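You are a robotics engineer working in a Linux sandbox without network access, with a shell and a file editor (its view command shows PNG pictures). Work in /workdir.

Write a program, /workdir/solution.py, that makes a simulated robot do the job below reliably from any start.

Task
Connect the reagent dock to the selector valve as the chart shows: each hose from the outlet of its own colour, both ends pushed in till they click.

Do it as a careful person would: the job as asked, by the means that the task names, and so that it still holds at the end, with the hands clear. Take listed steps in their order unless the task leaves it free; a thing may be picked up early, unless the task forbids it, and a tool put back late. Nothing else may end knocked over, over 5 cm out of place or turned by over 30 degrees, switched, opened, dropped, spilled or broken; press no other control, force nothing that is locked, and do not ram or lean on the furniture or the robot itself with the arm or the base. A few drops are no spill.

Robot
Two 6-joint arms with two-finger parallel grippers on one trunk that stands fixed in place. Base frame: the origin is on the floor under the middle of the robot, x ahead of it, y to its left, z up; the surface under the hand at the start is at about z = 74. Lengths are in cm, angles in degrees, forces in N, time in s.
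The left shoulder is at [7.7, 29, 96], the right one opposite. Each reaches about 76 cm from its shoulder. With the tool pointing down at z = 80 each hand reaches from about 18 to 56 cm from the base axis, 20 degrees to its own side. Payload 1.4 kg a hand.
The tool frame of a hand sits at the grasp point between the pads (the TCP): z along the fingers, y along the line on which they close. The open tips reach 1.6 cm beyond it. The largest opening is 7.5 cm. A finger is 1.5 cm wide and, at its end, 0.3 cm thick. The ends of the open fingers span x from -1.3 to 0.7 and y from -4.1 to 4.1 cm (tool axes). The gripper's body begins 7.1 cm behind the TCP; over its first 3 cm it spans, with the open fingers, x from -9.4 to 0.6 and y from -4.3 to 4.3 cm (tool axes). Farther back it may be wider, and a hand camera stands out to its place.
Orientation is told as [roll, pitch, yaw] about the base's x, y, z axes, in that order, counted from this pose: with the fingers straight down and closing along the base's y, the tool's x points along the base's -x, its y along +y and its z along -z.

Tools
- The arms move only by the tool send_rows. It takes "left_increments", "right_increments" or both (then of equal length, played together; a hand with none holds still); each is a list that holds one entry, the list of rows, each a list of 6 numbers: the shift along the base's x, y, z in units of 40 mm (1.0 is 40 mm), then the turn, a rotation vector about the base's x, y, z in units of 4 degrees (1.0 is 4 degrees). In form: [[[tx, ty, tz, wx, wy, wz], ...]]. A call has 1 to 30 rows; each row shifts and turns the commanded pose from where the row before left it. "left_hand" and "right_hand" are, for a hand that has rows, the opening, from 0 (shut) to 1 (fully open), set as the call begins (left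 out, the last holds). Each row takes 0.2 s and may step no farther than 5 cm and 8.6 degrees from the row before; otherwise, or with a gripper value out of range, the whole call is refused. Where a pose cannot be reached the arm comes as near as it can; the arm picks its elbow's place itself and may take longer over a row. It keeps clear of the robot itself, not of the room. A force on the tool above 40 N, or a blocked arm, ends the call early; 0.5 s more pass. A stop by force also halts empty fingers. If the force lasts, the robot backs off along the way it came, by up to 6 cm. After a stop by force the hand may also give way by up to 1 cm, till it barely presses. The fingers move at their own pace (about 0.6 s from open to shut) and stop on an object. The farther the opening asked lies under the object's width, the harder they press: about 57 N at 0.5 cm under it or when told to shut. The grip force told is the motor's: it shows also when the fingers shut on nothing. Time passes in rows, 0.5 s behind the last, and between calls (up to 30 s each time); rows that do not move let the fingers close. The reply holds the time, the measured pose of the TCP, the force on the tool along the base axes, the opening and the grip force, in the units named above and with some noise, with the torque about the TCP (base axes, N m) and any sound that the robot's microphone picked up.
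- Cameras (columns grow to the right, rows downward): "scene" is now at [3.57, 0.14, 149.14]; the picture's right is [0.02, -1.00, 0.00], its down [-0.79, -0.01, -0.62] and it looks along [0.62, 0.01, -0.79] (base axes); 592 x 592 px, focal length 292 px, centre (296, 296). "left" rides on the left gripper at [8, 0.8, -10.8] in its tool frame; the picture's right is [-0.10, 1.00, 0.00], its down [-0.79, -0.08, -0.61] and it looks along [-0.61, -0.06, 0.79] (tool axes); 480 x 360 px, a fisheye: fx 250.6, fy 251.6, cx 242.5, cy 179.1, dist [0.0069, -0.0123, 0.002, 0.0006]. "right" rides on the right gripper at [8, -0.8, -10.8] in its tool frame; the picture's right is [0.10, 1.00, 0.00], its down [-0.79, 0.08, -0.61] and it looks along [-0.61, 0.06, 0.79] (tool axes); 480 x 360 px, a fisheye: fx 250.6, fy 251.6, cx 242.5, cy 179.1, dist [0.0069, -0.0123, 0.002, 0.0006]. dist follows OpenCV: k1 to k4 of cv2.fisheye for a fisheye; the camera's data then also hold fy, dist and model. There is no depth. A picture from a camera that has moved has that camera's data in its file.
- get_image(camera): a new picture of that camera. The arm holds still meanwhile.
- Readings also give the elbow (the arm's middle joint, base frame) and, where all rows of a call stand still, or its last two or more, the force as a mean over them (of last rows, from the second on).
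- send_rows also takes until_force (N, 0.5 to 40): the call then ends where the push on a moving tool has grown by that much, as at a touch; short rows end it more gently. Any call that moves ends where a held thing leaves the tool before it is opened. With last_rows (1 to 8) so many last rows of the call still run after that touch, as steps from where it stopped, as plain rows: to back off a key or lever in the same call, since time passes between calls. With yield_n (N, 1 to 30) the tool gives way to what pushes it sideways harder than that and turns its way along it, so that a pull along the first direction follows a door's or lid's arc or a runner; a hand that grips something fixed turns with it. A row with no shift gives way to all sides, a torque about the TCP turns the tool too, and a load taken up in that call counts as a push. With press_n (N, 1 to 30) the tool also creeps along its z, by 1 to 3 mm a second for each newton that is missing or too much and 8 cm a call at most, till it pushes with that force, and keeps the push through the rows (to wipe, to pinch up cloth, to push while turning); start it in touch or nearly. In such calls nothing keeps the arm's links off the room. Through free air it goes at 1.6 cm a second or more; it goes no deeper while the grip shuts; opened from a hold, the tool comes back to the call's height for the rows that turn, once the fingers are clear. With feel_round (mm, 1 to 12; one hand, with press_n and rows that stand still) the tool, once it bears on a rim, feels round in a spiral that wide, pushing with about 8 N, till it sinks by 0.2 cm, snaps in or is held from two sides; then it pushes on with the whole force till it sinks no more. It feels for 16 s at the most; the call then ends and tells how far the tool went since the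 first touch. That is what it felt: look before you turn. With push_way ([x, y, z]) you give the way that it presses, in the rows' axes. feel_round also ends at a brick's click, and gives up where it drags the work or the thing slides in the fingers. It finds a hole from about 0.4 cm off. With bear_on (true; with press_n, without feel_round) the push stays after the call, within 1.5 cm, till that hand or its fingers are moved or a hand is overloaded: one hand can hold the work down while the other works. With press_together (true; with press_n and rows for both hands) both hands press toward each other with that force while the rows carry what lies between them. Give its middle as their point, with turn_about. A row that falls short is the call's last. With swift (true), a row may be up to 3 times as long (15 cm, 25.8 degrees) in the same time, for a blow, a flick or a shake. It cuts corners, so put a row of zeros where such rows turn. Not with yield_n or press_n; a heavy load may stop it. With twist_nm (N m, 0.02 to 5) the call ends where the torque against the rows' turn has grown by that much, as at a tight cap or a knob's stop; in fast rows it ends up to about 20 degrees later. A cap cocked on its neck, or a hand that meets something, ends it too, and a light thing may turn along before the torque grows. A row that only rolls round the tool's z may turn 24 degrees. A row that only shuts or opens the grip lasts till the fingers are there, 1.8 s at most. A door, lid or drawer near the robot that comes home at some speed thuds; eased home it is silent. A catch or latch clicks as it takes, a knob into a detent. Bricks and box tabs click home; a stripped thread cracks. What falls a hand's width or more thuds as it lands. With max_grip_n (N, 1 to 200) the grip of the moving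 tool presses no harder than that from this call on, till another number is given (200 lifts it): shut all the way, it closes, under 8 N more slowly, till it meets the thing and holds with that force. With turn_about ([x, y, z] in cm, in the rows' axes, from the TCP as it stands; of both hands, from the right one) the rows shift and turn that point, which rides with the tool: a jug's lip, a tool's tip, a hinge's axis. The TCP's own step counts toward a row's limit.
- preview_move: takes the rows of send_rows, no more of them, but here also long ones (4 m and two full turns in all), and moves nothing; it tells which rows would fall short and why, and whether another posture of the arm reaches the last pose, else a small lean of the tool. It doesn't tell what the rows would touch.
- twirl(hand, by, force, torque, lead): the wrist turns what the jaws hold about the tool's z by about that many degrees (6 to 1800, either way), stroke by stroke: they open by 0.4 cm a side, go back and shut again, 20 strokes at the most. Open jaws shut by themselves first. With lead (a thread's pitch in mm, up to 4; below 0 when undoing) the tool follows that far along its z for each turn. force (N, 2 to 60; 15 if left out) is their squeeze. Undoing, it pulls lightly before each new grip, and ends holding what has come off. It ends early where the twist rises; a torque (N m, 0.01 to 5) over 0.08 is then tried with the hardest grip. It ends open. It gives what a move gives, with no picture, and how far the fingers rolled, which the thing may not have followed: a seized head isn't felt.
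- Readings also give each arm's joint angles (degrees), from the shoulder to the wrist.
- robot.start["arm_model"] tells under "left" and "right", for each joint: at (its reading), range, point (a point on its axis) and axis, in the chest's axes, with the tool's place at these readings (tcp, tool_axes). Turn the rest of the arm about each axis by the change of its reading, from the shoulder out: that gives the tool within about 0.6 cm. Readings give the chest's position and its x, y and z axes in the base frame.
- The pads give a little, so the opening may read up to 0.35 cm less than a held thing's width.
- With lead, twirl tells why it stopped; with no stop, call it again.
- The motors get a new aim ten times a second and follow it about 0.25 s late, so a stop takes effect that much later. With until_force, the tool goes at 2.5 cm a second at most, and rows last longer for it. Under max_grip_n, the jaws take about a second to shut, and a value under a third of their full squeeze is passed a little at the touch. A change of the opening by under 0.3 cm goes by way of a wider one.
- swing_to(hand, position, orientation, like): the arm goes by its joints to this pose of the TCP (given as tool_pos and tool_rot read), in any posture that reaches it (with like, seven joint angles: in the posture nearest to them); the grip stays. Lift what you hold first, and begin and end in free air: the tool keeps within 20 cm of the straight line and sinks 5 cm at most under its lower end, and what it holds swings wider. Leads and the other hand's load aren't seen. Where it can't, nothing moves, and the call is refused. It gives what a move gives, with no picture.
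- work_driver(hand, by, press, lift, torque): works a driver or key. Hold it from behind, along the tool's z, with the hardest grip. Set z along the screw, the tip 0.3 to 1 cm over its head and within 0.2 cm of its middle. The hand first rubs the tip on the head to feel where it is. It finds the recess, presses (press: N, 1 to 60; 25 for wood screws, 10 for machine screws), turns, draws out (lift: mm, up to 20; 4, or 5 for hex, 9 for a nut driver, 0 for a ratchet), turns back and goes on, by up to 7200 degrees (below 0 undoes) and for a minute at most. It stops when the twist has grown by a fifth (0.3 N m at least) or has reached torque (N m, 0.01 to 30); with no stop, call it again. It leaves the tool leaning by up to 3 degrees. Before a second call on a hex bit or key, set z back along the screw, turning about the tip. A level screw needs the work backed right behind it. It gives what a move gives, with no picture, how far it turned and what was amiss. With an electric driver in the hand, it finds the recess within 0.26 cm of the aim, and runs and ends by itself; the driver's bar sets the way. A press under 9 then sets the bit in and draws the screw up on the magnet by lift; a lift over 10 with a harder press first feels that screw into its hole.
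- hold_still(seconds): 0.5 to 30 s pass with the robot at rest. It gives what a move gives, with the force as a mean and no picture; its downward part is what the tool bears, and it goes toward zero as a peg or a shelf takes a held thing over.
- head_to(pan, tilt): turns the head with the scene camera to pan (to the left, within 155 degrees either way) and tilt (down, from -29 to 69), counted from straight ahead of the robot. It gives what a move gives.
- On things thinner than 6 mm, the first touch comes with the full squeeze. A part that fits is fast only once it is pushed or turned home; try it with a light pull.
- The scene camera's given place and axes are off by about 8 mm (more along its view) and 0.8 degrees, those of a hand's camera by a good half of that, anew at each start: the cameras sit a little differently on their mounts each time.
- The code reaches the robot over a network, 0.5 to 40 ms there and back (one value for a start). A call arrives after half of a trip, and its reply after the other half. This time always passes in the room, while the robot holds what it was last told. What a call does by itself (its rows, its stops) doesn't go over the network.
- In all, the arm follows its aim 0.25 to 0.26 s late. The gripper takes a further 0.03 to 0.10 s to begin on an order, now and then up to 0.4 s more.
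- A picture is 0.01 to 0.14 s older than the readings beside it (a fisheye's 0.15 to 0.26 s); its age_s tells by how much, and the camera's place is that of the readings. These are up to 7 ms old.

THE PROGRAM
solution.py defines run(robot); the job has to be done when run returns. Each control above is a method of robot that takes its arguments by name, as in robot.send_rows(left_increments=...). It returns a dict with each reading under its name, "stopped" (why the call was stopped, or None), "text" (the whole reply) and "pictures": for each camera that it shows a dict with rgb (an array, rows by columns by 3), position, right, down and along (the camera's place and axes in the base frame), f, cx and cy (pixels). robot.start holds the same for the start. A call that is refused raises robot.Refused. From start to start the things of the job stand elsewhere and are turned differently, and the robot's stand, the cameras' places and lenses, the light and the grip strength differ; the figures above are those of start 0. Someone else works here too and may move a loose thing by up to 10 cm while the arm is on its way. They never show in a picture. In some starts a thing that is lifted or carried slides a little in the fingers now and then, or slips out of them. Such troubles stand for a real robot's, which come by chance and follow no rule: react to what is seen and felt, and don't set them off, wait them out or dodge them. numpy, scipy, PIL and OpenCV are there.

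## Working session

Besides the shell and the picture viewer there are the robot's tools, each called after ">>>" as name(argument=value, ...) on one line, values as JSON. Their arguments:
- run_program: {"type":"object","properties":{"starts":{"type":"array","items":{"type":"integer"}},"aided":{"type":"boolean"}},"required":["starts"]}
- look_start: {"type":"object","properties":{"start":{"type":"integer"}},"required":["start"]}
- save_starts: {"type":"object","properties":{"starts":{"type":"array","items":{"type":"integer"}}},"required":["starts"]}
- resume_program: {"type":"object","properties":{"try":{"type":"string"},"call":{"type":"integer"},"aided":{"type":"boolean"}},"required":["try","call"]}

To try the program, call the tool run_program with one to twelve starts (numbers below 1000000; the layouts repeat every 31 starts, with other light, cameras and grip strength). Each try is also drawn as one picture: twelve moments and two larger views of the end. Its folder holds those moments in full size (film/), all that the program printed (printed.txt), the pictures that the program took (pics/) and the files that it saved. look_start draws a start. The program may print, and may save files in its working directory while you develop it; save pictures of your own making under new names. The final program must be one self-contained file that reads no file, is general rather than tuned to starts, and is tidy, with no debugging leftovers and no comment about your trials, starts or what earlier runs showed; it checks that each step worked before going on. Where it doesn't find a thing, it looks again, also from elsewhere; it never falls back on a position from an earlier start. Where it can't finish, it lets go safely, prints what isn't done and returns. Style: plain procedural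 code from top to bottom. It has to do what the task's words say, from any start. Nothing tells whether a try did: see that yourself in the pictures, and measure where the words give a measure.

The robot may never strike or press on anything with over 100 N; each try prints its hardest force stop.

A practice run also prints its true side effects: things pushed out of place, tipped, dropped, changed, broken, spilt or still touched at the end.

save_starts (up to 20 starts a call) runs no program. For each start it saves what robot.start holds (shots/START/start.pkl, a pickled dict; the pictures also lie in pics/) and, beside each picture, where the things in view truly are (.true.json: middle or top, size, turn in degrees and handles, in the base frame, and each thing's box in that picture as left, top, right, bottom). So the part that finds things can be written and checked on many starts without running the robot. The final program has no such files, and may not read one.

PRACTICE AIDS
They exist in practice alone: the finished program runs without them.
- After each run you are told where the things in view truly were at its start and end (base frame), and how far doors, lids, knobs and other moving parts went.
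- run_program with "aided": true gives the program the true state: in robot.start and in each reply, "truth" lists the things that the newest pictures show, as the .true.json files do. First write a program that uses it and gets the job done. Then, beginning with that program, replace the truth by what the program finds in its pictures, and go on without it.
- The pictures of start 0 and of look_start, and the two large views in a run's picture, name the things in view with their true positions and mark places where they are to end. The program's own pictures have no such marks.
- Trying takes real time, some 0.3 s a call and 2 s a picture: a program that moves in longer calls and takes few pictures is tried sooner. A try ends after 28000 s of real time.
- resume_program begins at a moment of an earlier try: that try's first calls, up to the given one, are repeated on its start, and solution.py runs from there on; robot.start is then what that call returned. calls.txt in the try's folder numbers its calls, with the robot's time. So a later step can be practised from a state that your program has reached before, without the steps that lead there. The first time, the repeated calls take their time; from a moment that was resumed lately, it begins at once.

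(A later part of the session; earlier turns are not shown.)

View /workdir/v/a.png

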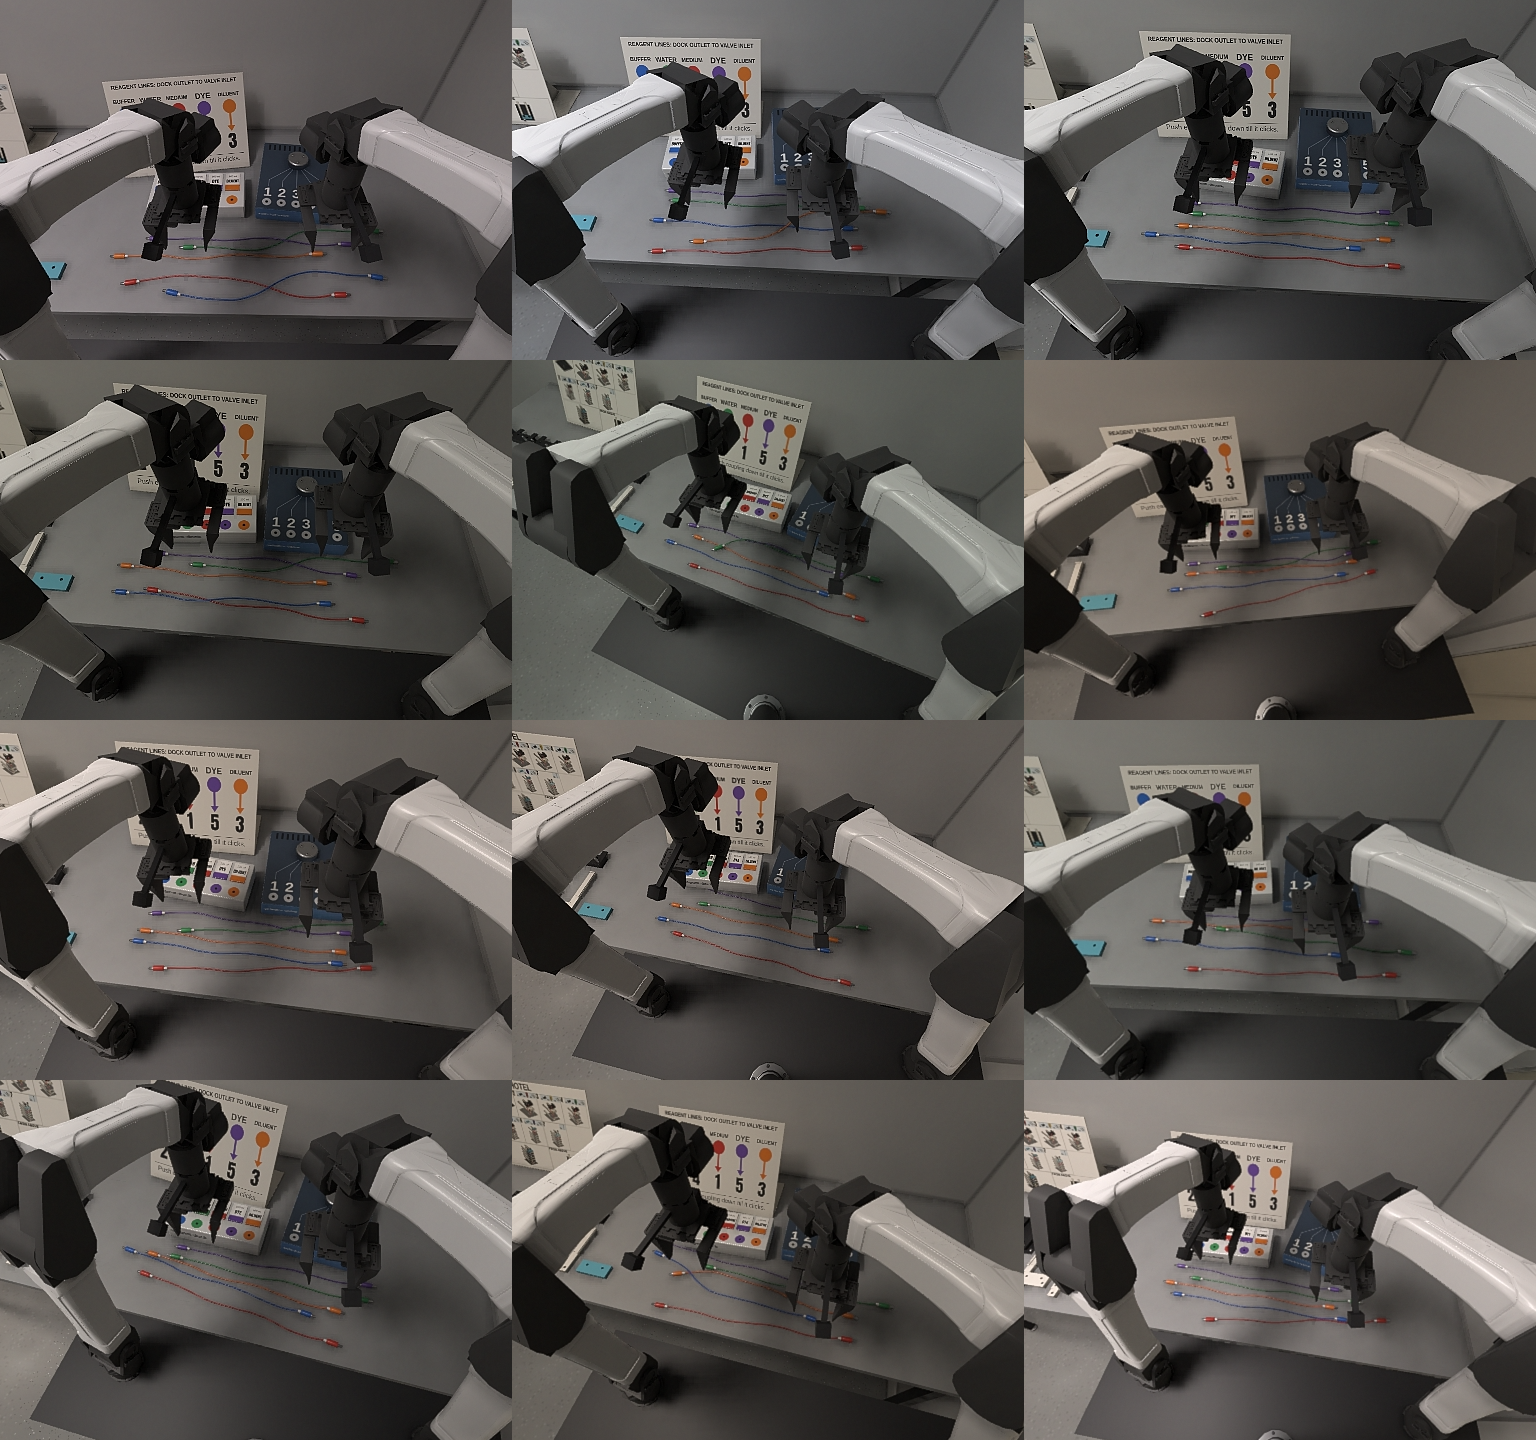

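```bash
mkdir -p /workdir/dev && cd /workdir && cat > dev/base0.py <<'EOF'
import numpy as np, pickle, cv2
from scipy.spatial.transform import Rotation as Rot
R0 = np.diag([-1., 1., -1.])
def rpy(r): return Rot.from_euler('xyz', r, degrees=True).as_matrix() @ R0
def to_rpy(R): return Rot.from_matrix(R @ R0).as_euler('xyz', degrees=True)
class S: pass
LOG = []
def note(r, tag=''):
    S.r = r
    LOG.append((tag, r))
    return r
def pose(h): return np.array(S.r[h+'_tool_pos'], float), rpy(S.r[h+'_tool_rot'])
def show(tag, h):
    r = S.r
    print(tag, h, 't', r['t'], r[h+'_tool_pos'], r[h+'_tool_rot'], 'F', r[h+'_force'], 'gap', r[h+'_finger_gap'], 'q', r[h+'_joint angles'], r['stopped'])
def move(robot, h, p, R, step=3.0, turn=7.0, **kw):
    p0, Rm = S.cmd[h]
    d = np.array(p) - p0; w = Rot.from_matrix(R @ Rm.T).as_rotvec(degrees=True)
    n = int(max(1, np.ceil(max(np.linalg.norm(d)/step, np.linalg.norm(w)/turn))))
    rows = [list(map(float, np.r_[d/n/4, w/n/4]))]*n
    for i in range(0, n, 30):
        note(robot.send_rows(**{h+'_increments': [rows[i:i+30]]}, **kw))
    S.cmd[h] = (np.array(p, float), R)
    show('move', h)
def begin(robot):
    note(robot.start)
    S.cmd = {h: pose(h) for h in ('left', 'right')}
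def snap(robot, cam, tag=''):
    note(robot.get_image(camera=cam), tag or cam)
    return S.r['pictures'][cam]
def dump():
    pickle.dump(LOG, open('log.pkl', 'wb'))
EOF
cat dev/base0.py > solution.py; cat >> solution.py <<'EOF'
def run(robot):
    begin(robot)
    print([m for m in dir(robot) if not m.startswith('_')])
    move(robot, 'left', [28, 45, 100], rpy([0,0,0]))
    print(S.r['text']); print(S.r.keys(), S.r['pictures'].keys())
    move(robot, 'right', [28, -40, 100], rpy([0,0,0]))
    snap(robot, 'scene'); print(S.r['text'])
    move(robot, 'left', [45, 19, 95], rpy([0,-10,0]))
    snap(robot, 'left')
    move(robot, 'right', [45, -10, 95], rpy([0,-10,0]))
    snap(robot, 'right')
    move(robot, 'left', [52, 19, 87], rpy([0,-10,0]))
    snap(robot, 'left')
    move(robot, 'right', [52, -10, 87], rpy([0,-10,0]))
    snap(robot, 'right')
    snap(robot, 'scene')
    move(robot, 'left', [35, 19, 90], rpy([0,0,0]))
    move(robot, 'left', [30, 22.5, 78], rpy([0,0,0]))
    snap(robot, 'left')
    move(robot, 'left', [30, 22.5, 78], rpy([0,0,60]))
    snap(robot, 'left')
    snap(robot, 'scene')
    move(robot, 'left', [30, 22.5, 90], rpy([0,0,60]))
    dump()
EOF
```

```text
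(no output)
```

>>> run_program(starts=[0], aided=true)

```text
start 0: the program ran to its end; ended at 21 s after 19 calls; force stops 0; side effects: none; picture: runs/004_start0/film.png
truly, at the start (base frame, cm): blue hose middle [32.1, -3.8, 74.4]; blue coupling middle [29.7, 22.5, 74.7], turned -12.0 degrees; blue coupling middle [34.5, -30.3, 74.6], turned -11.0 degrees; green hose middle [45.4, -6.1, 74.3]; green coupling middle [42.5, 20.5, 74.7], turned 2.0 degrees; green coupling middle [48.5, -32.6, 74.6], turned -5.0 degrees; red hose middle [32.3, 6.8, 74.3]; red coupling middle [32.2, 33.8, 74.7], turned 10.0 degrees; red coupling middle [29.7, -20.0, 74.6], turned 1.0 degrees; purple hose middle [45.0, 3.2, 74.3]; purple coupling middle [45.2, 30.5, 74.7], turned 0.0 degrees; purple coupling middle [44.0, -23.9, 74.6], turned -2.0 degrees; orange hose middle [40.0, 11.6, 74.3]; orange coupling middle [39.5, 38.9, 74.7], turned 2.0 degrees; orange coupling middle [41.0, -15.6, 74.6], turned 2.0 degrees; reagent dock middle [59.0, 19.1, 77.3], turned -88.0 degrees
truly, at the end (base frame, cm): blue hose middle [32.1, -3.8, 74.4]; blue coupling middle [29.7, 22.5, 74.7], turned -12.0 degrees; blue coupling middle [34.5, -30.3, 74.6], turned -11.0 degrees; green hose middle [45.4, -6.1, 74.3]; green coupling middle [42.5, 20.5, 74.7], turned 2.0 degrees; green coupling middle [48.5, -32.6, 74.6], turned -5.0 degrees; red hose middle [32.3, 6.8, 74.3]; red coupling middle [32.2, 33.8, 74.7], turned 10.0 degrees; red coupling middle [29.7, -20.0, 74.6], turned 1.0 degrees; purple hose middle [45.0, 3.2, 74.3]; purple coupling middle [45.2, 30.5, 74.7], turned 0.0 degrees; purple coupling middle [44.0, -23.9, 74.6], turned -2.0 degrees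; orange hose middle [40.0, 11.6, 74.3]; orange coupling middle [41.0, -15.6, 74.6], turned 2.0 degrees; selector valve middle [65.2, -11.0, 78.2], turned -96.0 degrees; reagent dock middle [59.0, 19.1, 77.3], turned -88.0 degrees
 -5.2, -5.0] gap 7.5 q [-29.3, 5.8, 0.0, 94.2, 78.7, 90.8, -27.8] None
t: 2.8
left_tool_pos: [27.98, 44.97, 99.82]
left_tool_rot: [1.3, -0.8, 1.5]
left_force: [-6.8, -5.2, -5.0]
left_torque: [0.14, -0.05, 0.12]
left_finger_gap: 7.5
left_finger_force: 0.0
left_joint angles: [-29.3, 5.8, 0.0, 94.2, 78.7, 90.8, -27.8]
left_elbow: [9.91, 32.58, 122.44]
right_tool_pos: [30.57, -12.92, 98.22]
right_tool_rot: [0.8, -0.2, 0.9]
right_force: [-1.0, 0.9, -0.3]
right_torque: [-0.03, -0.05, 0.01]
right_finger_gap: 7.52
right_finger_force: 0.1
right_joint angles: [30.3, 13.6, 0.0, 88.8, 77.1, 89.4, 29.3]
right_elbow: [12.94, -25.92, 121.85]
left joints allow a turn about the tool's z of: [90.0, -160.0]
chest position: [0.01, 0.01, 96.0]
chest axes: [[1.0, 0.0, 0.0], [0.0, 1.0, 0.0], [0.0, 0.0, 1.0]]
head pan, tilt: [1.0, 51.9]
dict_keys(['stopped', 'text', 't', 'left_tool_pos', 'left_tool_rot', 'left_force', 'left_torque', 'left_finger_gap', 'left_finger_force', 'left_joint angles', 'left_elbow', 'right_tool_pos', 'right_tool_rot', 'right_force', 'right_torque', 'right_finger_gap', 'right_finger_force', 'right_joint angles', 'right_elbow', "left joints allow a turn about the tool's z of", 'chest position', 'chest axes', 'head pan, tilt', 'truth', 'pictures']) dict_keys([])
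move right t 5.3 [28.01, -39.96, 99.88] [-0.3, -0.9, -1.5] F [-6.1, 1.6, -3.9] gap 7.52 q [-20.8, 1.5, 0.0, 98.7, 78.9, 90.0, -19.3] None
taken
move left t 8.0 [44.51, 19.2, 95.28] [-0.8, -9.5, -1.2] F [-10.9, 3.7, -5.3] gap 7.5 q [14.8, 29.6, 0.0, 72.3, 68.6, 91.5, 13.4] None
move right t 10.9 [45.22, -9.76, 95.38] [1.6, -11.0, 1.1] F [-11.2, -6.1, -4.5] gap 7.52 q [26.1, 38.9, 0.0, 57.3, 73.1, 93.1, 24.6] None
move left t 12.2 [51.12, 18.7, 87.56] [-0.4, -8.9, 0.4] F [-14.0, 2.7, -2.8] gap 7.5 q [13.4, 49.0, 0.0, 57.8, 64.5, 91.8, 13.7] None
move right t 13.6 [51.95, -9.45, 87.23] [0.9, -10.6, -0.5] F [-15.4, -5.6, -3.8] gap 7.52 q [23.2, 60.7, 0.0, 36.8, 72.4, 93.4, 23.4] None
move left t 15.3 [35.22, 19.69, 89.64] [1.3, 1.2, -0.7] F [9.0, -0.2, 0.6] gap 7.5 q [17.6, 21.3, 0.0, 98.6, 61.7, 90.9, 16.8] None
move left t 16.9 [29.84, 22.46, 78.82] [1.1, 0.6, 0.6] F [-0.9, -0.7, 3.8] gap 7.5 q [15.4, 21.5, 0.0, 127.0, 32.4, 90.9, 16.0] None
move left t 19.4 [29.6, 22.71, 77.59] [2.0, 0.1, 58.2] F [6.9, -1.4, -2.5] gap 7.5 q [8.3, 19.3, 0.0, 134.4, 28.1, 90.8, 66.6] None
move left t 20.7 [30.36, 22.61, 88.98] [-0.2, -0.9, 59.0] F [0.4, -0.6, -4.5] gap 7.5 q [8.3, 2.7, 0.0, 122.7, 54.1, 90.8, 67.3] None
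```

```bash
cd /workdir; ls runs/004_start0 runs/004_start0/*/; head -3 runs/004_start0/printed.txt; cat runs/004_start0/calls.txt | cut -c1-200
```

```text
runs/004_start0:
calls.txt
film
film.png
log.pkl
pics
printed.txt
solution.py

runs/004_start0/film/:
00_0s.png
01_5s.png
02_5s.png
03_5s.png
04_11s.png
05_11s.png
06_14s.png
07_14s.png
08_19s.png
09_19s.png
10_19s.png
11_21s.png

runs/004_start0/pics/:
000_left.json
000_left.png
000_right.json
000_right.png
000_scene.json
000_scene.png
004_scene.json
004_scene.png
006_left.json
006_left.png
009_right.json
009_right.png
011_left.json
011_left.png
013_right.json
013_right.png
014_scene.json
014_scene.png
017_left.json
017_left.png
020_left.json
020_left.png
021_scene.json
021_scene.png
['Refused', 'start']
move left t 2.8 [27.98, 44.97, 99.82] [1.3, -0.8, 1.5] F [-6.8, -5.2, -5.0] gap 7.5 q [-29.3, 5.8, 0.0, 94.2, 78.7, 90.8, -27.8] None
t: 2.8
1 2.8 s send_rows
2 5.3 s send_rows
3 5.3 s get_image
4 8.0 s send_rows
5 8.0 s get_image
6 10.9 s send_rows
7 10.9 s get_image
8 12.2 s send_rows
9 12.3 s get_image
10 13.6 s send_rows
11 13.6 s get_image
12 13.6 s get_image
13 15.3 s send_rows
14 16.9 s send_rows
15 16.9 s get_image
16 19.4 s send_rows
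17 19.4 s get_image
18 19.4 s get_image
19 20.7 s send_rows
```

View /workdir/runs/004_start0/film.png

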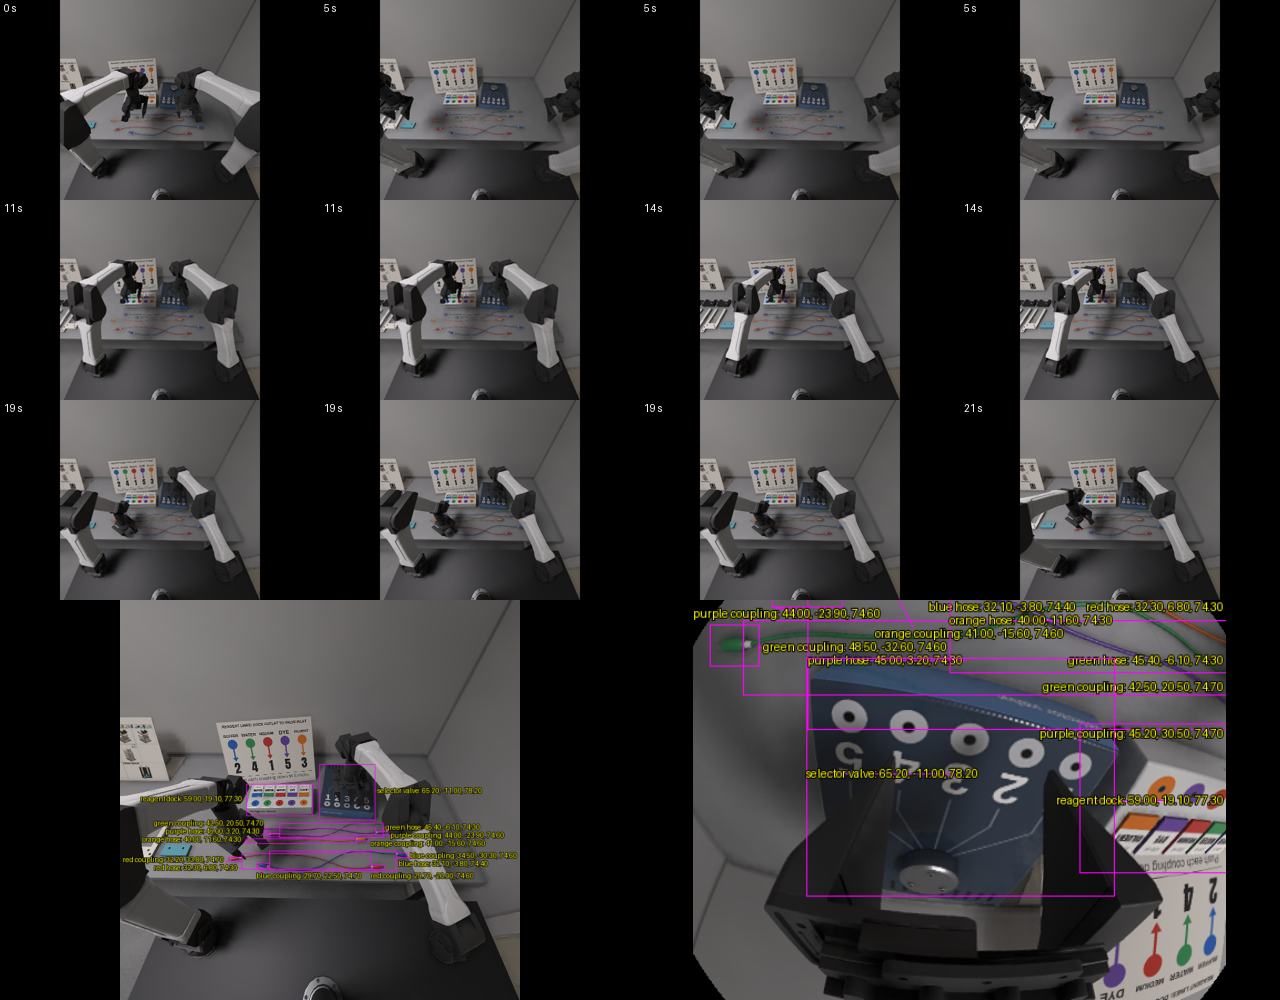

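```bash
cd /workdir; python3 -c "
import cv2,numpy as np
d='runs/004_start0/pics/'
a=cv2.imread(d+'004_scene.png')[150:440,80:520]
cv2.imwrite('v/a.png',cv2.resize(a,None,fx=3,fy=3,interpolation=cv2.INTER_CUBIC))
ims=[cv2.resize(cv2.imread(d+n+'.png'),None,fx=1.5,fy=1.5,interpolation=cv2.INTER_CUBIC) for n in ['006_left','009_right','011_left','013_right','017_left','020_left']]
cv2.imwrite('v/b.png',np.vstack([np.hstack(ims[i*2:i*2+2]) for i in range(3)]))
import pickle
L=pickle.load(open('runs/004_start0/log.pkl','rb'))
for tag,r in L:
    if tag=='scene':
        print(r.keys())
        for t in r['truth']:
            if 'hose' not in t['name'] and 'coupling' not in t['name']: print(t)
        break
"
```

```text
dict_keys(['stopped', 'text', 'taken', 'truth', 'pictures'])
{'name': 'head block', 'centre': [35.0, 57.6, 74.7], 'size': [10.2, 4.4, 1.4], 'yaw': -90.0, 'tilt': 0, 'foot_top_z': [74.0, 75.4]}
```

View /workdir/v/a.png

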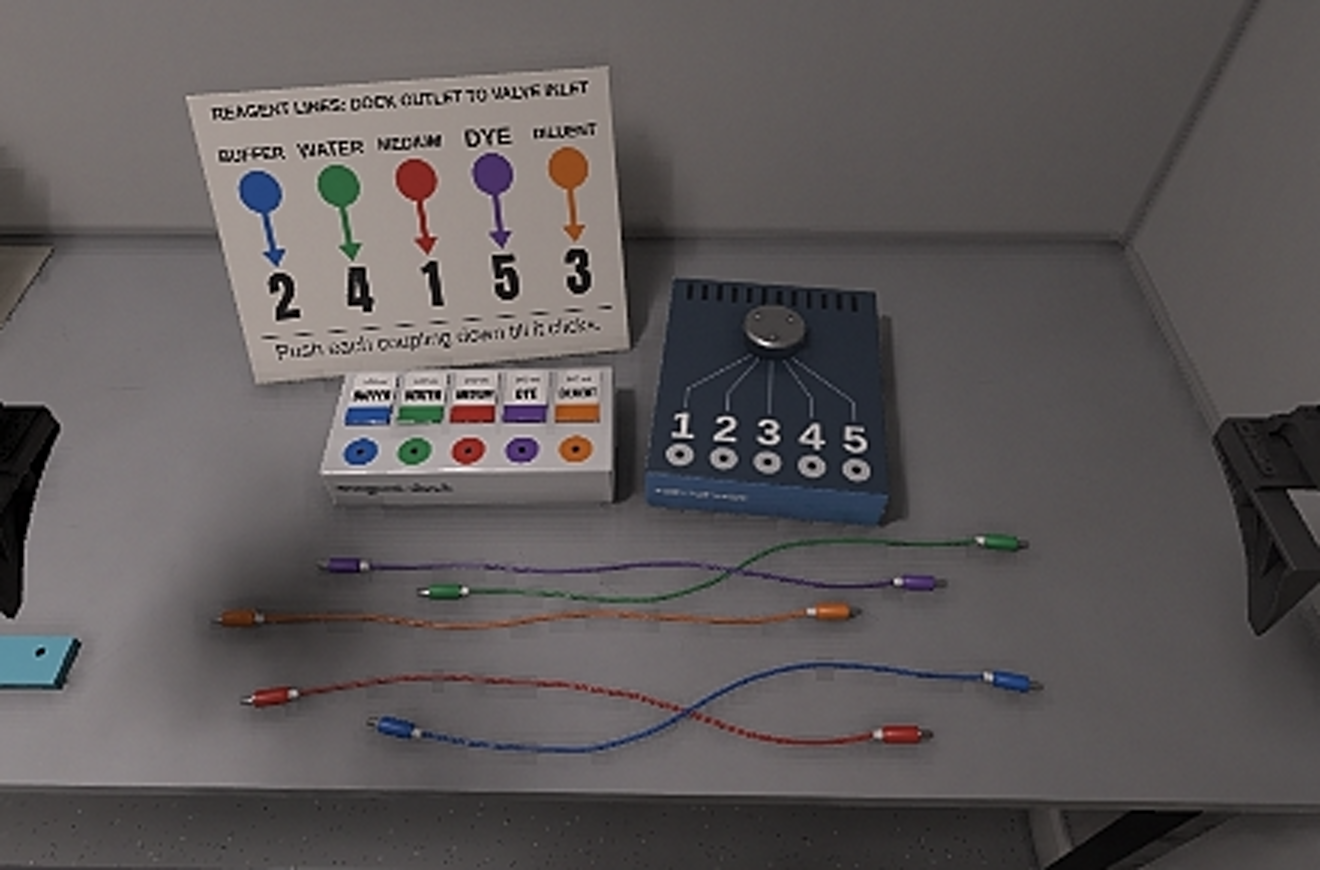

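View /workdir/v/b.png

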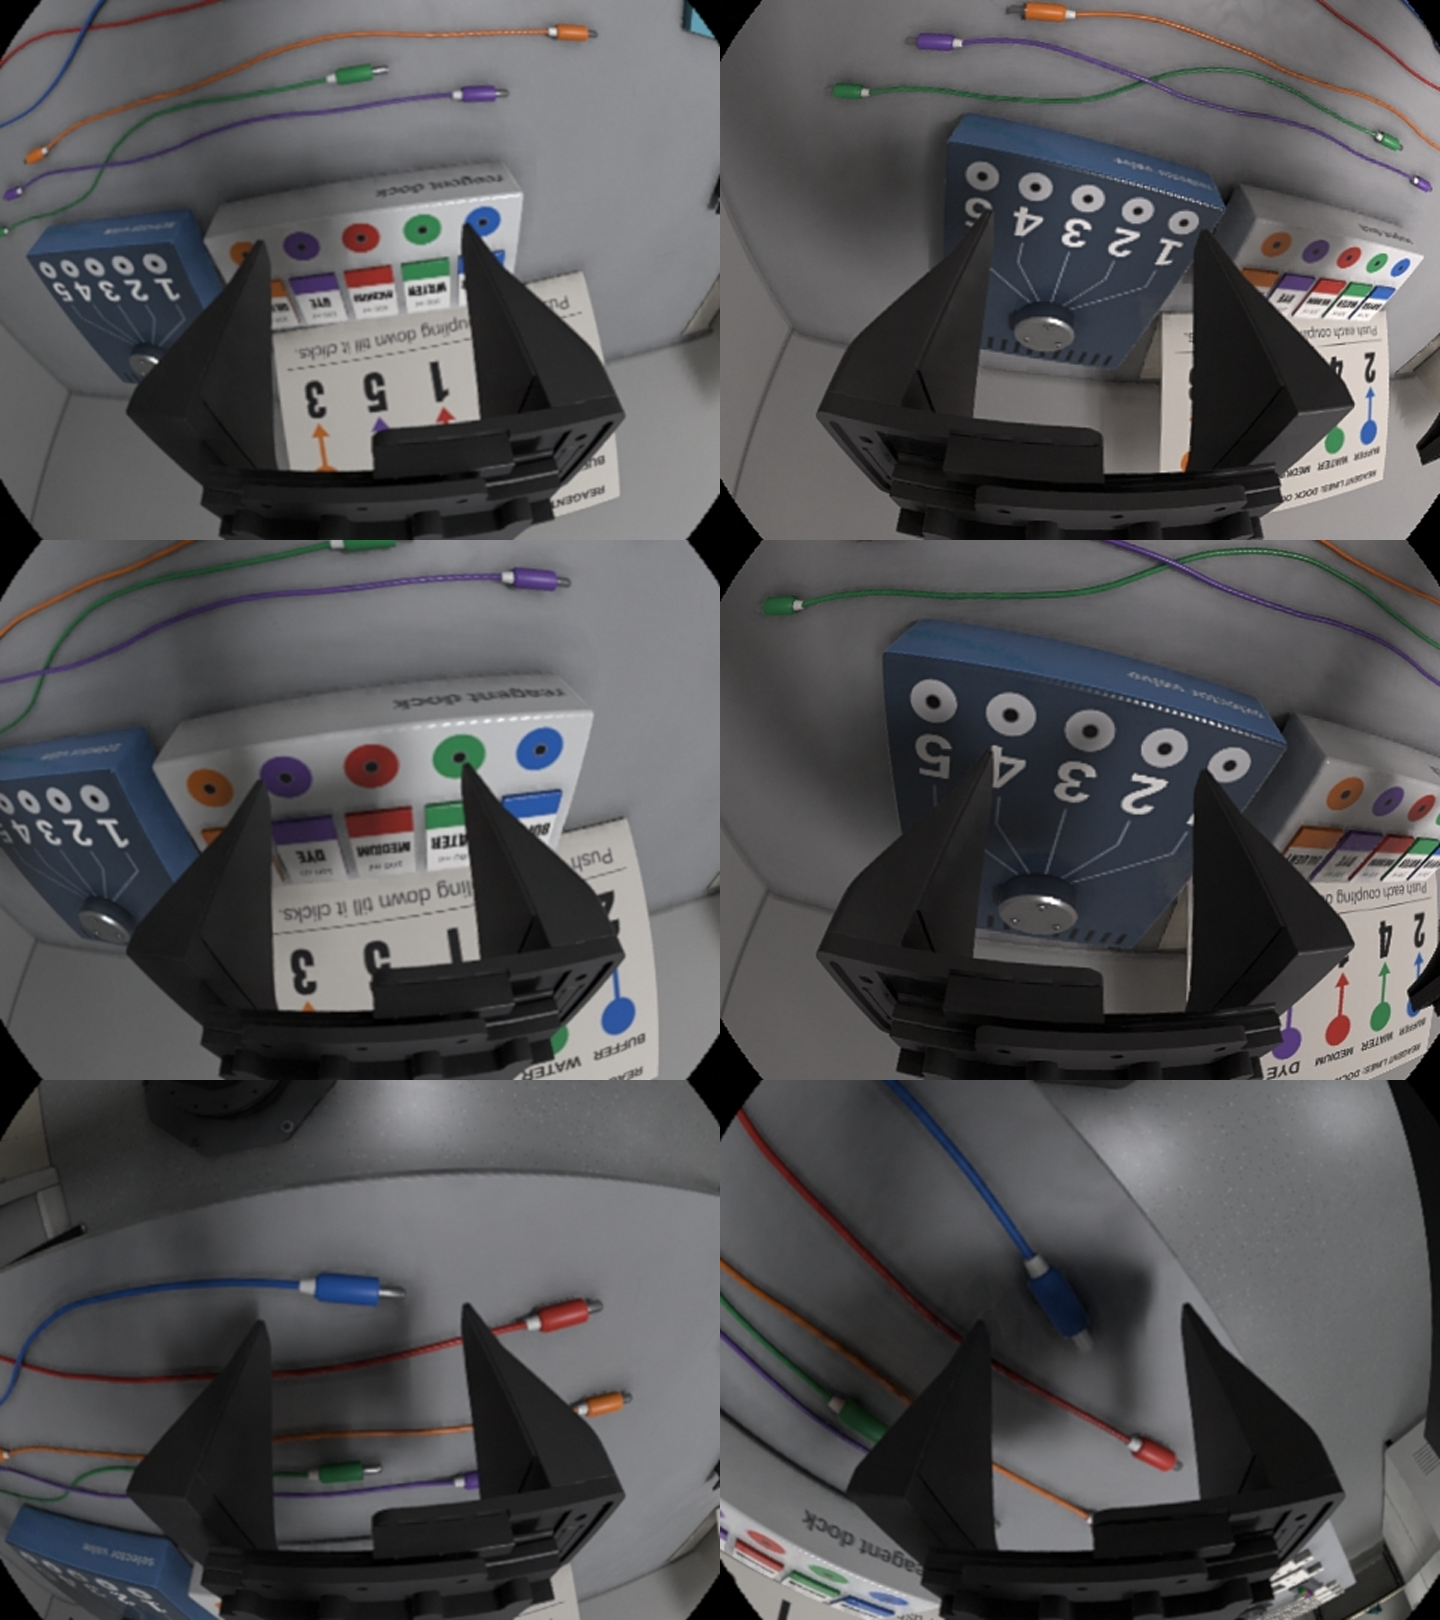

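```bash
cd /workdir; python3 -c "
import pickle
L=pickle.load(open('runs/004_start0/log.pkl','rb'))
seen=set()
for tag,r in L:
    for t in r.get('truth',[]):
        if 'hose' not in t['name'] and 'coupling' not in t['name'] and t['name'] not in seen: print(t); seen.add(t['name'])
print([ (t['name']) for t in L[3][1]['truth']])
print(L[3][1]['truth'][:3])
"
python3 -c "
import cv2,numpy as np
d='runs/004_start0/'
a=cv2.imread(d+'film/11_21s.png'); print(a.shape)
a=cv2.imread(d+'pics/021_scene.png')[170:440,60:500]
b=cv2.imread(d+'pics/014_scene.png')[120:390,60:500]
cv2.imwrite('v/a.png',cv2.resize(np.vstack([a,b]),None,fx=2.5,fy=2.5,interpolation=cv2.INTER_CUBIC))
"
```

```text
{'name': 'reagent dock', 'centre': [59.0, 19.1, 77.3], 'size': [28.0, 13.5, 6.7], 'yaw': -88.0, 'tilt': 0, 'foot_top_z': [74.0, 80.7]}
{'name': 'head block', 'centre': [35.0, 57.6, 74.7], 'size': [10.2, 4.4, 1.4], 'yaw': -90.0, 'tilt': 0, 'foot_top_z': [74.0, 75.4]}
{'name': 'selector valve', 'centre': [65.2, -11.0, 78.2], 'size': [23.0, 28.0, 8.5], 'yaw': -96.0, 'tilt': 0, 'foot_top_z': [74.0, 82.5]}
['blue hose', 'blue coupling', 'blue coupling', 'green hose', 'green coupling', 'green coupling', 'red hose', 'red coupling', 'red coupling', 'purple hose', 'purple coupling', 'purple coupling', 'orange hose', 'orange coupling', 'orange coupling', 'head block']
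[{'name': 'blue hose', 'centre': [32.1, -3.8, 74.4], 'corners': [[29.2, 20.3, 74.7], [29.2, 20.3, 74.7], [34.9, -28.1, 74.6], [34.9, -28.1, 74.6]], 'top_z': 74.7}, {'name': 'blue coupling', 'centre': [29.7, 22.5, 74.7], 'size': [1.4, 1.4, 4.9], 'yaw': -12.0, 'tilt': 90, 'foot_top_z': [73.7, 75.6]}, {'name': 'blue coupling', 'centre': [34.5, -30.3, 74.6], 'size': [1.4, 1.4, 4.9], 'yaw': -11.0, 'tilt': 90, 'foot_top_z': [73.7, 75.6]}]
(400, 640, 3)
```

View /workdir/v/a.png

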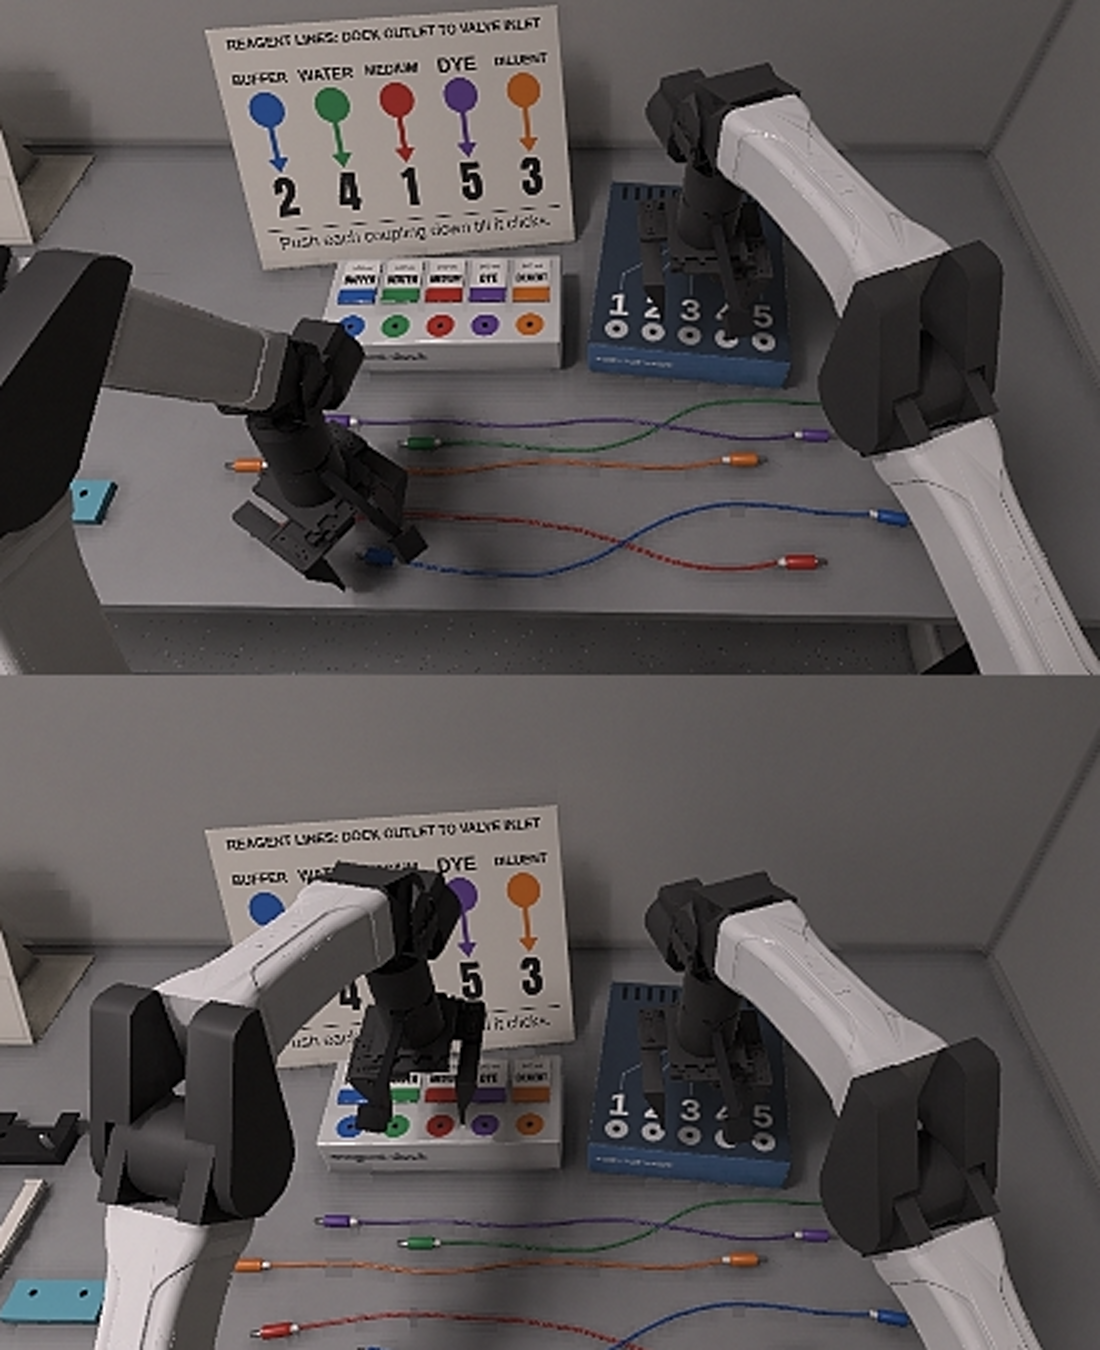

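```bash
cd /workdir; cat > dev/kin.py <<'EOF'
import numpy as np, pickle
from scipy.spatial.transform import Rotation as Rot
from scipy.optimize import least_squares
R0 = np.diag([-1., 1., -1.])
def rpy(r): return Rot.from_euler('xyz', r, degrees=True).as_matrix() @ R0
def to_rpy(R): return Rot.from_matrix(R @ R0).as_euler('xyz', degrees=True)
J=[0,1,3,4,5,6]
def fk(m,q,pts=False):
    R=np.eye(3); t=np.zeros(3); P=[]
    for k,j in enumerate(J):
        a=np.array(m['axis'][j]); a/=np.linalg.norm(a); p=np.array(m['point'][j])
        P.append(R@p+t+[0,0,96])
        Rj=Rot.from_rotvec(a*np.radians(q[k]-m['at'][j])).as_matrix()
        t=R@(p-Rj@p)+t; R=R@Rj
    out=R@np.array(m['tcp'])+t+[0,0,96], R@np.array(m['tool_axes']).T
    return out+(np.array(P),) if pts else out
def ik(m,p,R,q0=None):
    lo=np.array([m['range'][j][0] for j in J]); hi=np.array([m['range'][j][1] for j in J])
    q0=np.array([m['at'][j] for j in J]) if q0 is None else q0
    def f(q):
        a,B=fk(m,q); return np.r_[a-p, Rot.from_matrix(B@R.T).as_rotvec()*20]
    s=least_squares(f,np.clip(q0,lo+.1,hi-.1),bounds=(lo,hi))
    return s.x, np.linalg.norm(s.fun)
EOF
cat > dev/t1.py <<'EOF'
import sys; sys.path.insert(0,'dev')
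from kin import *
np.set_printoptions(precision=1,suppress=True,linewidth=200)
d=pickle.load(open('shots/0/start.pkl','rb'))
M=d['arm_model']
L=pickle.load(open('runs/004_start0/log.pkl','rb'))
for tag,r in L[1:]:
    if 'left_joint angles' in r:
        q=np.array(r['left_joint angles'])[J]; p,R=fk(M['left'],q); print(p-r['left_tool_pos'], to_rpy(R)-r['left_tool_rot'])
a=34
print('pick, left hand; nose heading h')
for x in (23,35,48):
  for y in (0,15,30,50):
    s=''
    for h in (-30,0,30,60,90,120,150,180,210,240,270):
        R=rpy([0,a,h-180])
        q,e=ik(M['left'],np.array([x,y,75.7]),R)
        s+=' %4d:%s'%(h,'ok ' if e<.05 else '%3.0f'%e)
    print(x,y,s, ik(M['left'],np.array([x,y,75.7]),rpy([0,a,-90]))[0])
print('insert')
for x in (48,55):
  for y in (-10,5,20,40):
    for yaw in (-40,-20,0,20):
        q,e=ik(M['left'],np.array([x,y,83]),rpy([0,-(90-a),yaw])); print(x,y,yaw,q,round(e,2))
print(fk(M['left'],ik(M['left'],np.array([49,30,83]),rpy([0,-(90-a),0]))[0],True))
EOF
python3 dev/t1.py
```

```text
[ 0. -0.  0.] [0. 0. 0.]
[0. 0. 0.] [-0. -0.  0.]
[0.  0.  0.1] [ 0.  -0.1 -0. ]
[-0.   0.1  0. ] [ 0. -0.  0.]
[ 0.  0. -0.] [0.1 0.  0.1]
[-0.  0.  0.] [ 0.  0. -0.]
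[-0. -0.  0.] [ 0.   0.1 -0.1]
[-0. -0.  0.] [0. 0. 0.]
[ 0.1 -0.   0. ] [-0.  -0.1  0.1]
[ 0. -0. -0.] [ 0. -0.  0.]
pick, left hand; nose heading h
23 0   -30: 21    0:ok    30:ok    60:ok    90:ok   120:  0  150:ok   180:ok   210:ok   240:ok   270:  5 [ 68.4  72.7  55.8  83.6 101.9 -18.2]
23 15   -30: 10    0:ok    30:ok    60:ok    90:ok   120:ok   150:ok   180:ok   210:ok   240:ok   270:ok  [ 58.7  47.6 109.9  52.4 106.9 -26.8]
23 30   -30:  2    0:  4   30:  1   60:ok    90:ok   120:ok   150:ok   180:ok   210:ok   240:ok   270:ok  [ 37.3  33.8 142.7  25.8 116.4 -47.4]
23 50   -30:ok     0: 13   30: 14   60:  7   90:ok   120:ok   150:ok   180:ok   210:ok   240:ok   270:ok  [ -22.5   28.   160.8  -23.4  121.1 -116.6]
35 0   -30: 20    0:  1   30:ok    60:ok    90:  2  120:  4  150:  4  180:  2  210:ok   240:ok   270:  2 [ 56.1  81.4  35.1  88.  108.7 -31. ]
35 15   -30: 12    0:  5   30:ok    60:ok    90:ok   120:ok   150:ok   180:ok   210:ok   240:ok   270:ok  [ 43.9  57.6  86.9  60.7 113.8 -40.7]
35 30   -30:  3    0: 11   30:  3   60:ok    90:ok   120:ok   150:ok   180:ok   210:ok   240:ok   270:ok  [ 24.1  43.  117.8  34.6 120.7 -61.7]
35 50   -30:ok     0: 23   30: 15   60:  6   90:ok   120:ok   150:ok   180:ok   210:  1  240:ok   270:ok  [ -13.7   36.9  131.4    2.6  122.9 -106.4]
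48 0   -30: 19    0:  6   30:ok    60:  2   90:  6  120: 10  150: 11  180:  9  210:  5  240:ok   270:ok  [ 46.1  90.   13.8  87.1 114.3 -46.5]
48 15   -30: 13    0: 10   30:  0   60:ok    90:ok   120:  4  150:  6  180:  6  210:  3  240:ok   270:ok  [ 33.6  84.2  30.4  85.9 117.8 -51.3]
48 30   -30:  6    0: 15   30:  6   60:ok    90:ok   120:ok   150:  3  180:  5  210:  3  240:ok   270:ok  [ 17.1  60.4  79.2  51.6 122.3 -69.6]
48 50   -30:ok     0: 24   30: 15   60:  5   90:ok   120:ok   150:  3  180:  6  210:  7  240:  6  270:  2 [  -9.5   53.9   92.9   26.9  123.5 -101.5]
insert
48 -10 -40 [ 44.5  43.8  96.3 -16.1  93.7   2.5] 0.0
48 -10 -20 [ 49.   45.9  91.4  -9.6 113.7  17.2] 0.0
48 -10 0 [ 52.5  51.7  77.7   8.5 131.1  36.1] 0.0
48 -10 20 [ 54.4  66.6  45.5  46.2 143.   63.5] 0.0
48 5 -40 [ 28.   29.3 122.9 -27.6  80.1  -6.8] 0.0
48 5 -20 [ 34.   29.4 122.7 -27.3 101.5   7.9] 0.0
48 5 0 [ 39.2  31.9 116.2 -17.  121.6  24.5] 0.0
48 5 20 [ 42.6  37.5 102.4   5.8 137.4  47.2] 0.0
48 20 -40 [  4.7  22.4 132.9 -25.7  61.4 -21.6] 0.0
48 20 -20 [ 11.1  20.6 137.9 -34.2  82.6  -5. ] 0.0
48 20 0 [ 18.   21.  136.9 -32.5 104.9  10.3] 0.0
48 20 20 [ 23.9  23.5 129.8 -20.3 125.1  28.2] 0.0
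48 40 -40 [-27.4  29.3 115.7   5.3  40.1 -53.3] 0.0
48 40 -20 [-23.9  23.5 129.8 -20.3  54.9 -28.3] 0.0
48 40 0 [-18.1  21.  136.9 -32.5  75.1 -10.3] 0.0
48 40 20 [-11.1  20.6 137.9 -34.2  97.4   5. ] 0.0
55 -10 -40 [39.1 53.9 76.9 -6.8 89.2 -0.5] 0.0
55 -10 -20 [ 43.3  55.7  72.7  -2.2 109.1  13.5] 0.0
55 -10 0 [ 46.7  62.6  57.2  14.7 127.1  30.7] 0.0
55 -10 20 [ 48.7  83.3  13.8  51.5 140.2  53. ] 0.92
55 5 -40 [ 23.7  39.3 104.6 -18.8  76.6  -9.3] 0.0
55 5 -20 [ 28.8  38.9 105.6 -20.1  97.3   5. ] 0.0
55 5 0 [ 33.6  41.2  99.8 -12.  117.3  20.3] 0.0
55 5 20 [ 37.   47.1  85.8   8.2 134.   40.7] 0.0
55 20 -40 [  3.9  33.2 114.1 -17.5  60.7 -22.2] 0.0
55 20 -20 [  9.1  31.  119.9 -26.4  81.   -6.2] 0.0
55 20 0 [ 14.9  31.2 119.4 -25.7 102.3   8.4] 0.0
55 20 20 [ 19.9  33.8 112.6 -15.1 122.1  25. ] 0.0
55 40 -40 [-23.2  39.8  98.2   8.3  42.3 -47.9] 0.0
55 40 -20 [-19.9  33.8 112.6 -15.1  57.9 -25. ] 0.0
55 40 0 [-14.9  31.2 119.4 -25.7  77.7  -8.4] 0.0
55 40 20 [ -9.1  31.  119.9 -26.4  99.    6.2] 0.0
(array([49., 30., 83.]), array([[-0.6, -0. ,  0.8],
       [ 0. ,  1. ,  0. ],
       [-0.8, -0. , -0.6]]), array([[  6. ,  30. ,  91.9],
       [  8. ,  30. ,  96. ],
       [ 17.1,  30. , 120.8],
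       [ 31.5,  30. , 100.1],
       [ 39.9,  30. ,  99.2],
       [ 40.6,  30. ,  94. ]]))
```

```bash
cd /workdir; cat > dev/cam.py <<'EOF'
import numpy as np
def cam_axes(c): return np.array([c['right'], c['down'], c['along']], float)
def unproject(c, uv):
    uv = np.atleast_2d(np.asarray(uv, float))
    x = (uv[:,0]-c['cx'])/c['f']; y = (uv[:,1]-c['cy'])/c.get('fy', c['f'])
    if c.get('model') != 'fisheye':
        d = np.stack([x, y, np.ones_like(x)], 1); return d/np.linalg.norm(d, axis=1, keepdims=True)
    rd = np.maximum(np.hypot(x, y), 1e-9); th = rd.copy(); k = c['dist']
    for _ in range(6):
        t2 = th*th; th = rd/(1+t2*(k[0]+t2*(k[1]+t2*(k[2]+t2*k[3]))))
    return np.stack([np.sin(th)*x/rd, np.sin(th)*y/rd, np.cos(th)], 1)
def projc(c, P):
    P = np.atleast_2d(P)
    if c.get('model') != 'fisheye':
        return np.stack([c['cx']+c['f']*P[:,0]/P[:,2], c['cy']+c['f']*P[:,1]/P[:,2]], 1)
    r = np.maximum(np.hypot(P[:,0], P[:,1]), 1e-9); th = np.arctan2(r, P[:,2]); t2 = th*th; k = c['dist']
    s = th*(1+t2*(k[0]+t2*(k[1]+t2*(k[2]+t2*k[3]))))/r
    return np.stack([c['cx']+c['f']*s*P[:,0], c['cy']+c['fy']*s*P[:,1]], 1)
def project(c, P): return projc(c, (np.atleast_2d(P)-c['position']) @ cam_axes(c).T)
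def on_plane(c, uv, z):
    d = unproject(c, uv) @ cam_axes(c); o = np.asarray(c['position'])
    return o + d*((z-o[2])/d[:,2])[:,None]
EOF
python3 -c "
import sys; sys.path.insert(0,'dev')
from cam import *
import pickle
np.set_printoptions(precision=2,suppress=True,linewidth=200)
L=pickle.load(open('runs/004_start0/log.pkl','rb'))
c=L[3][1]['pictures']['scene']
uv=np.array([[360,451],[414,450],[468,450],[522,450],[576,449],[679,454],[723,458],[767,462],[811,466],[856,470],[321,473],[613,471],[647,477],[887,494],[675,280],[877,291],[345,372],[612,367]])
uv=(uv+.5)/3-.5+[80,150]
for z in (79,80): print(on_plane(c,uv,z))
uv=np.array([[331,502],[612,502],[650,505],[882,523]]);uv=(uv+.5)/3-.5+[80,150]
print(on_plane(c,uv,74))
uv=np.array([[392,728],[1012,682],[442,592],[1000,542]]);uv=(uv+.5)/3-.5+[80,150]
print(on_plane(c,uv,74.7))
"

```

```text
[[ 56.56  30.1   79.  ]
 [ 56.78  24.69  79.  ]
 [ 56.87  19.26  79.  ]
 [ 56.96  13.82  79.  ]
 [ 57.18   8.4   79.  ]
 [ 56.73  -1.97  79.  ]
 [ 56.3   -6.37  79.  ]
 [ 55.88 -10.73  79.  ]
 [ 55.46 -15.07  79.  ]
 [ 55.04 -19.47  79.  ]
 [ 53.78  33.34  79.  ]
 [ 54.51   4.55  79.  ]
 [ 53.84   1.18  79.  ]
 [ 52.21 -22.1   79.  ]
 [ 82.58  -1.61  79.  ]
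 [ 81.08 -25.27  79.  ]
 [ 67.24  34.09  79.  ]
 [ 68.46   5.25  79.  ]]
[[ 55.8   29.67  80.  ]
 [ 56.02  24.34  80.  ]
 [ 56.11  18.98  80.  ]
 [ 56.2   13.63  80.  ]
 [ 56.42   8.28  80.  ]
 [ 55.97  -1.94  80.  ]
 [ 55.55  -6.28  80.  ]
 [ 55.13 -10.58  80.  ]
 [ 54.72 -14.85  80.  ]
 [ 54.31 -19.19  80.  ]
 [ 53.06  32.87  80.  ]
 [ 53.78   4.49  80.  ]
 [ 53.12   1.17  80.  ]
 [ 51.51 -21.79  80.  ]
 [ 81.46  -1.58  80.  ]
 [ 79.97 -24.9   80.  ]
 [ 66.33  33.6   80.  ]
 [ 67.53   5.18  80.  ]]
[[ 53.7   33.77  74.  ]
 [ 54.19   4.81  74.  ]
 [ 53.89   0.88  74.  ]
 [ 52.1  -22.65  74.  ]]
[[ 30.11  22.61  74.7 ]
 [ 35.14 -31.5   74.7 ]
 [ 43.18  20.45  74.7 ]
 [ 49.62 -33.76  74.7 ]]
```

```bash
cd /workdir; cat dev/base0.py > solution.py; cat >> solution.py <<'EOF'
def settle(robot, h, p, R, n=2):
    for i in range(n):
        pm, Rm = pose(h)
        pc, Rc = S.cmd[h]
        move(robot, h, pc + (np.array(p)-pm), R @ Rm.T @ Rc)
def run(robot):
    begin(robot)
    move(robot, 'right', [35, -15, 100], rpy([0,0,0]))
    move(robot, 'left', [42, 18, 88], rpy([0,0,0]), left_hand=0.2)
    move(robot, 'right', [42, 3, 90], rpy([0,-45,80]))
    snap(robot, 'right'); snap(robot, 'left')
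    move(robot, 'right', [35, -15, 100], rpy([0,0,0]))
    a=34
    R = rpy([0,a,78-180])
    G = np.array([-0.5,0,0.9])
    c = np.array([29.7,22.5,74.7]) - 0.5*np.array([np.cos(np.radians(78)), np.sin(np.radians(78)),0])
    p = c - R@G
    move(robot, 'left', p+[0,0,10], R, left_hand=0.45)
    snap(robot, 'left')
    move(robot, 'left', p+[0,0,3], R)
    settle(robot, 'left', p+[0,0,3], R)
    snap(robot, 'left')
    move(robot, 'right', [38, 2, 85], rpy([0,-20,90]))
    snap(robot, 'right')
    dump()
EOF
```

```text
(no output)
```

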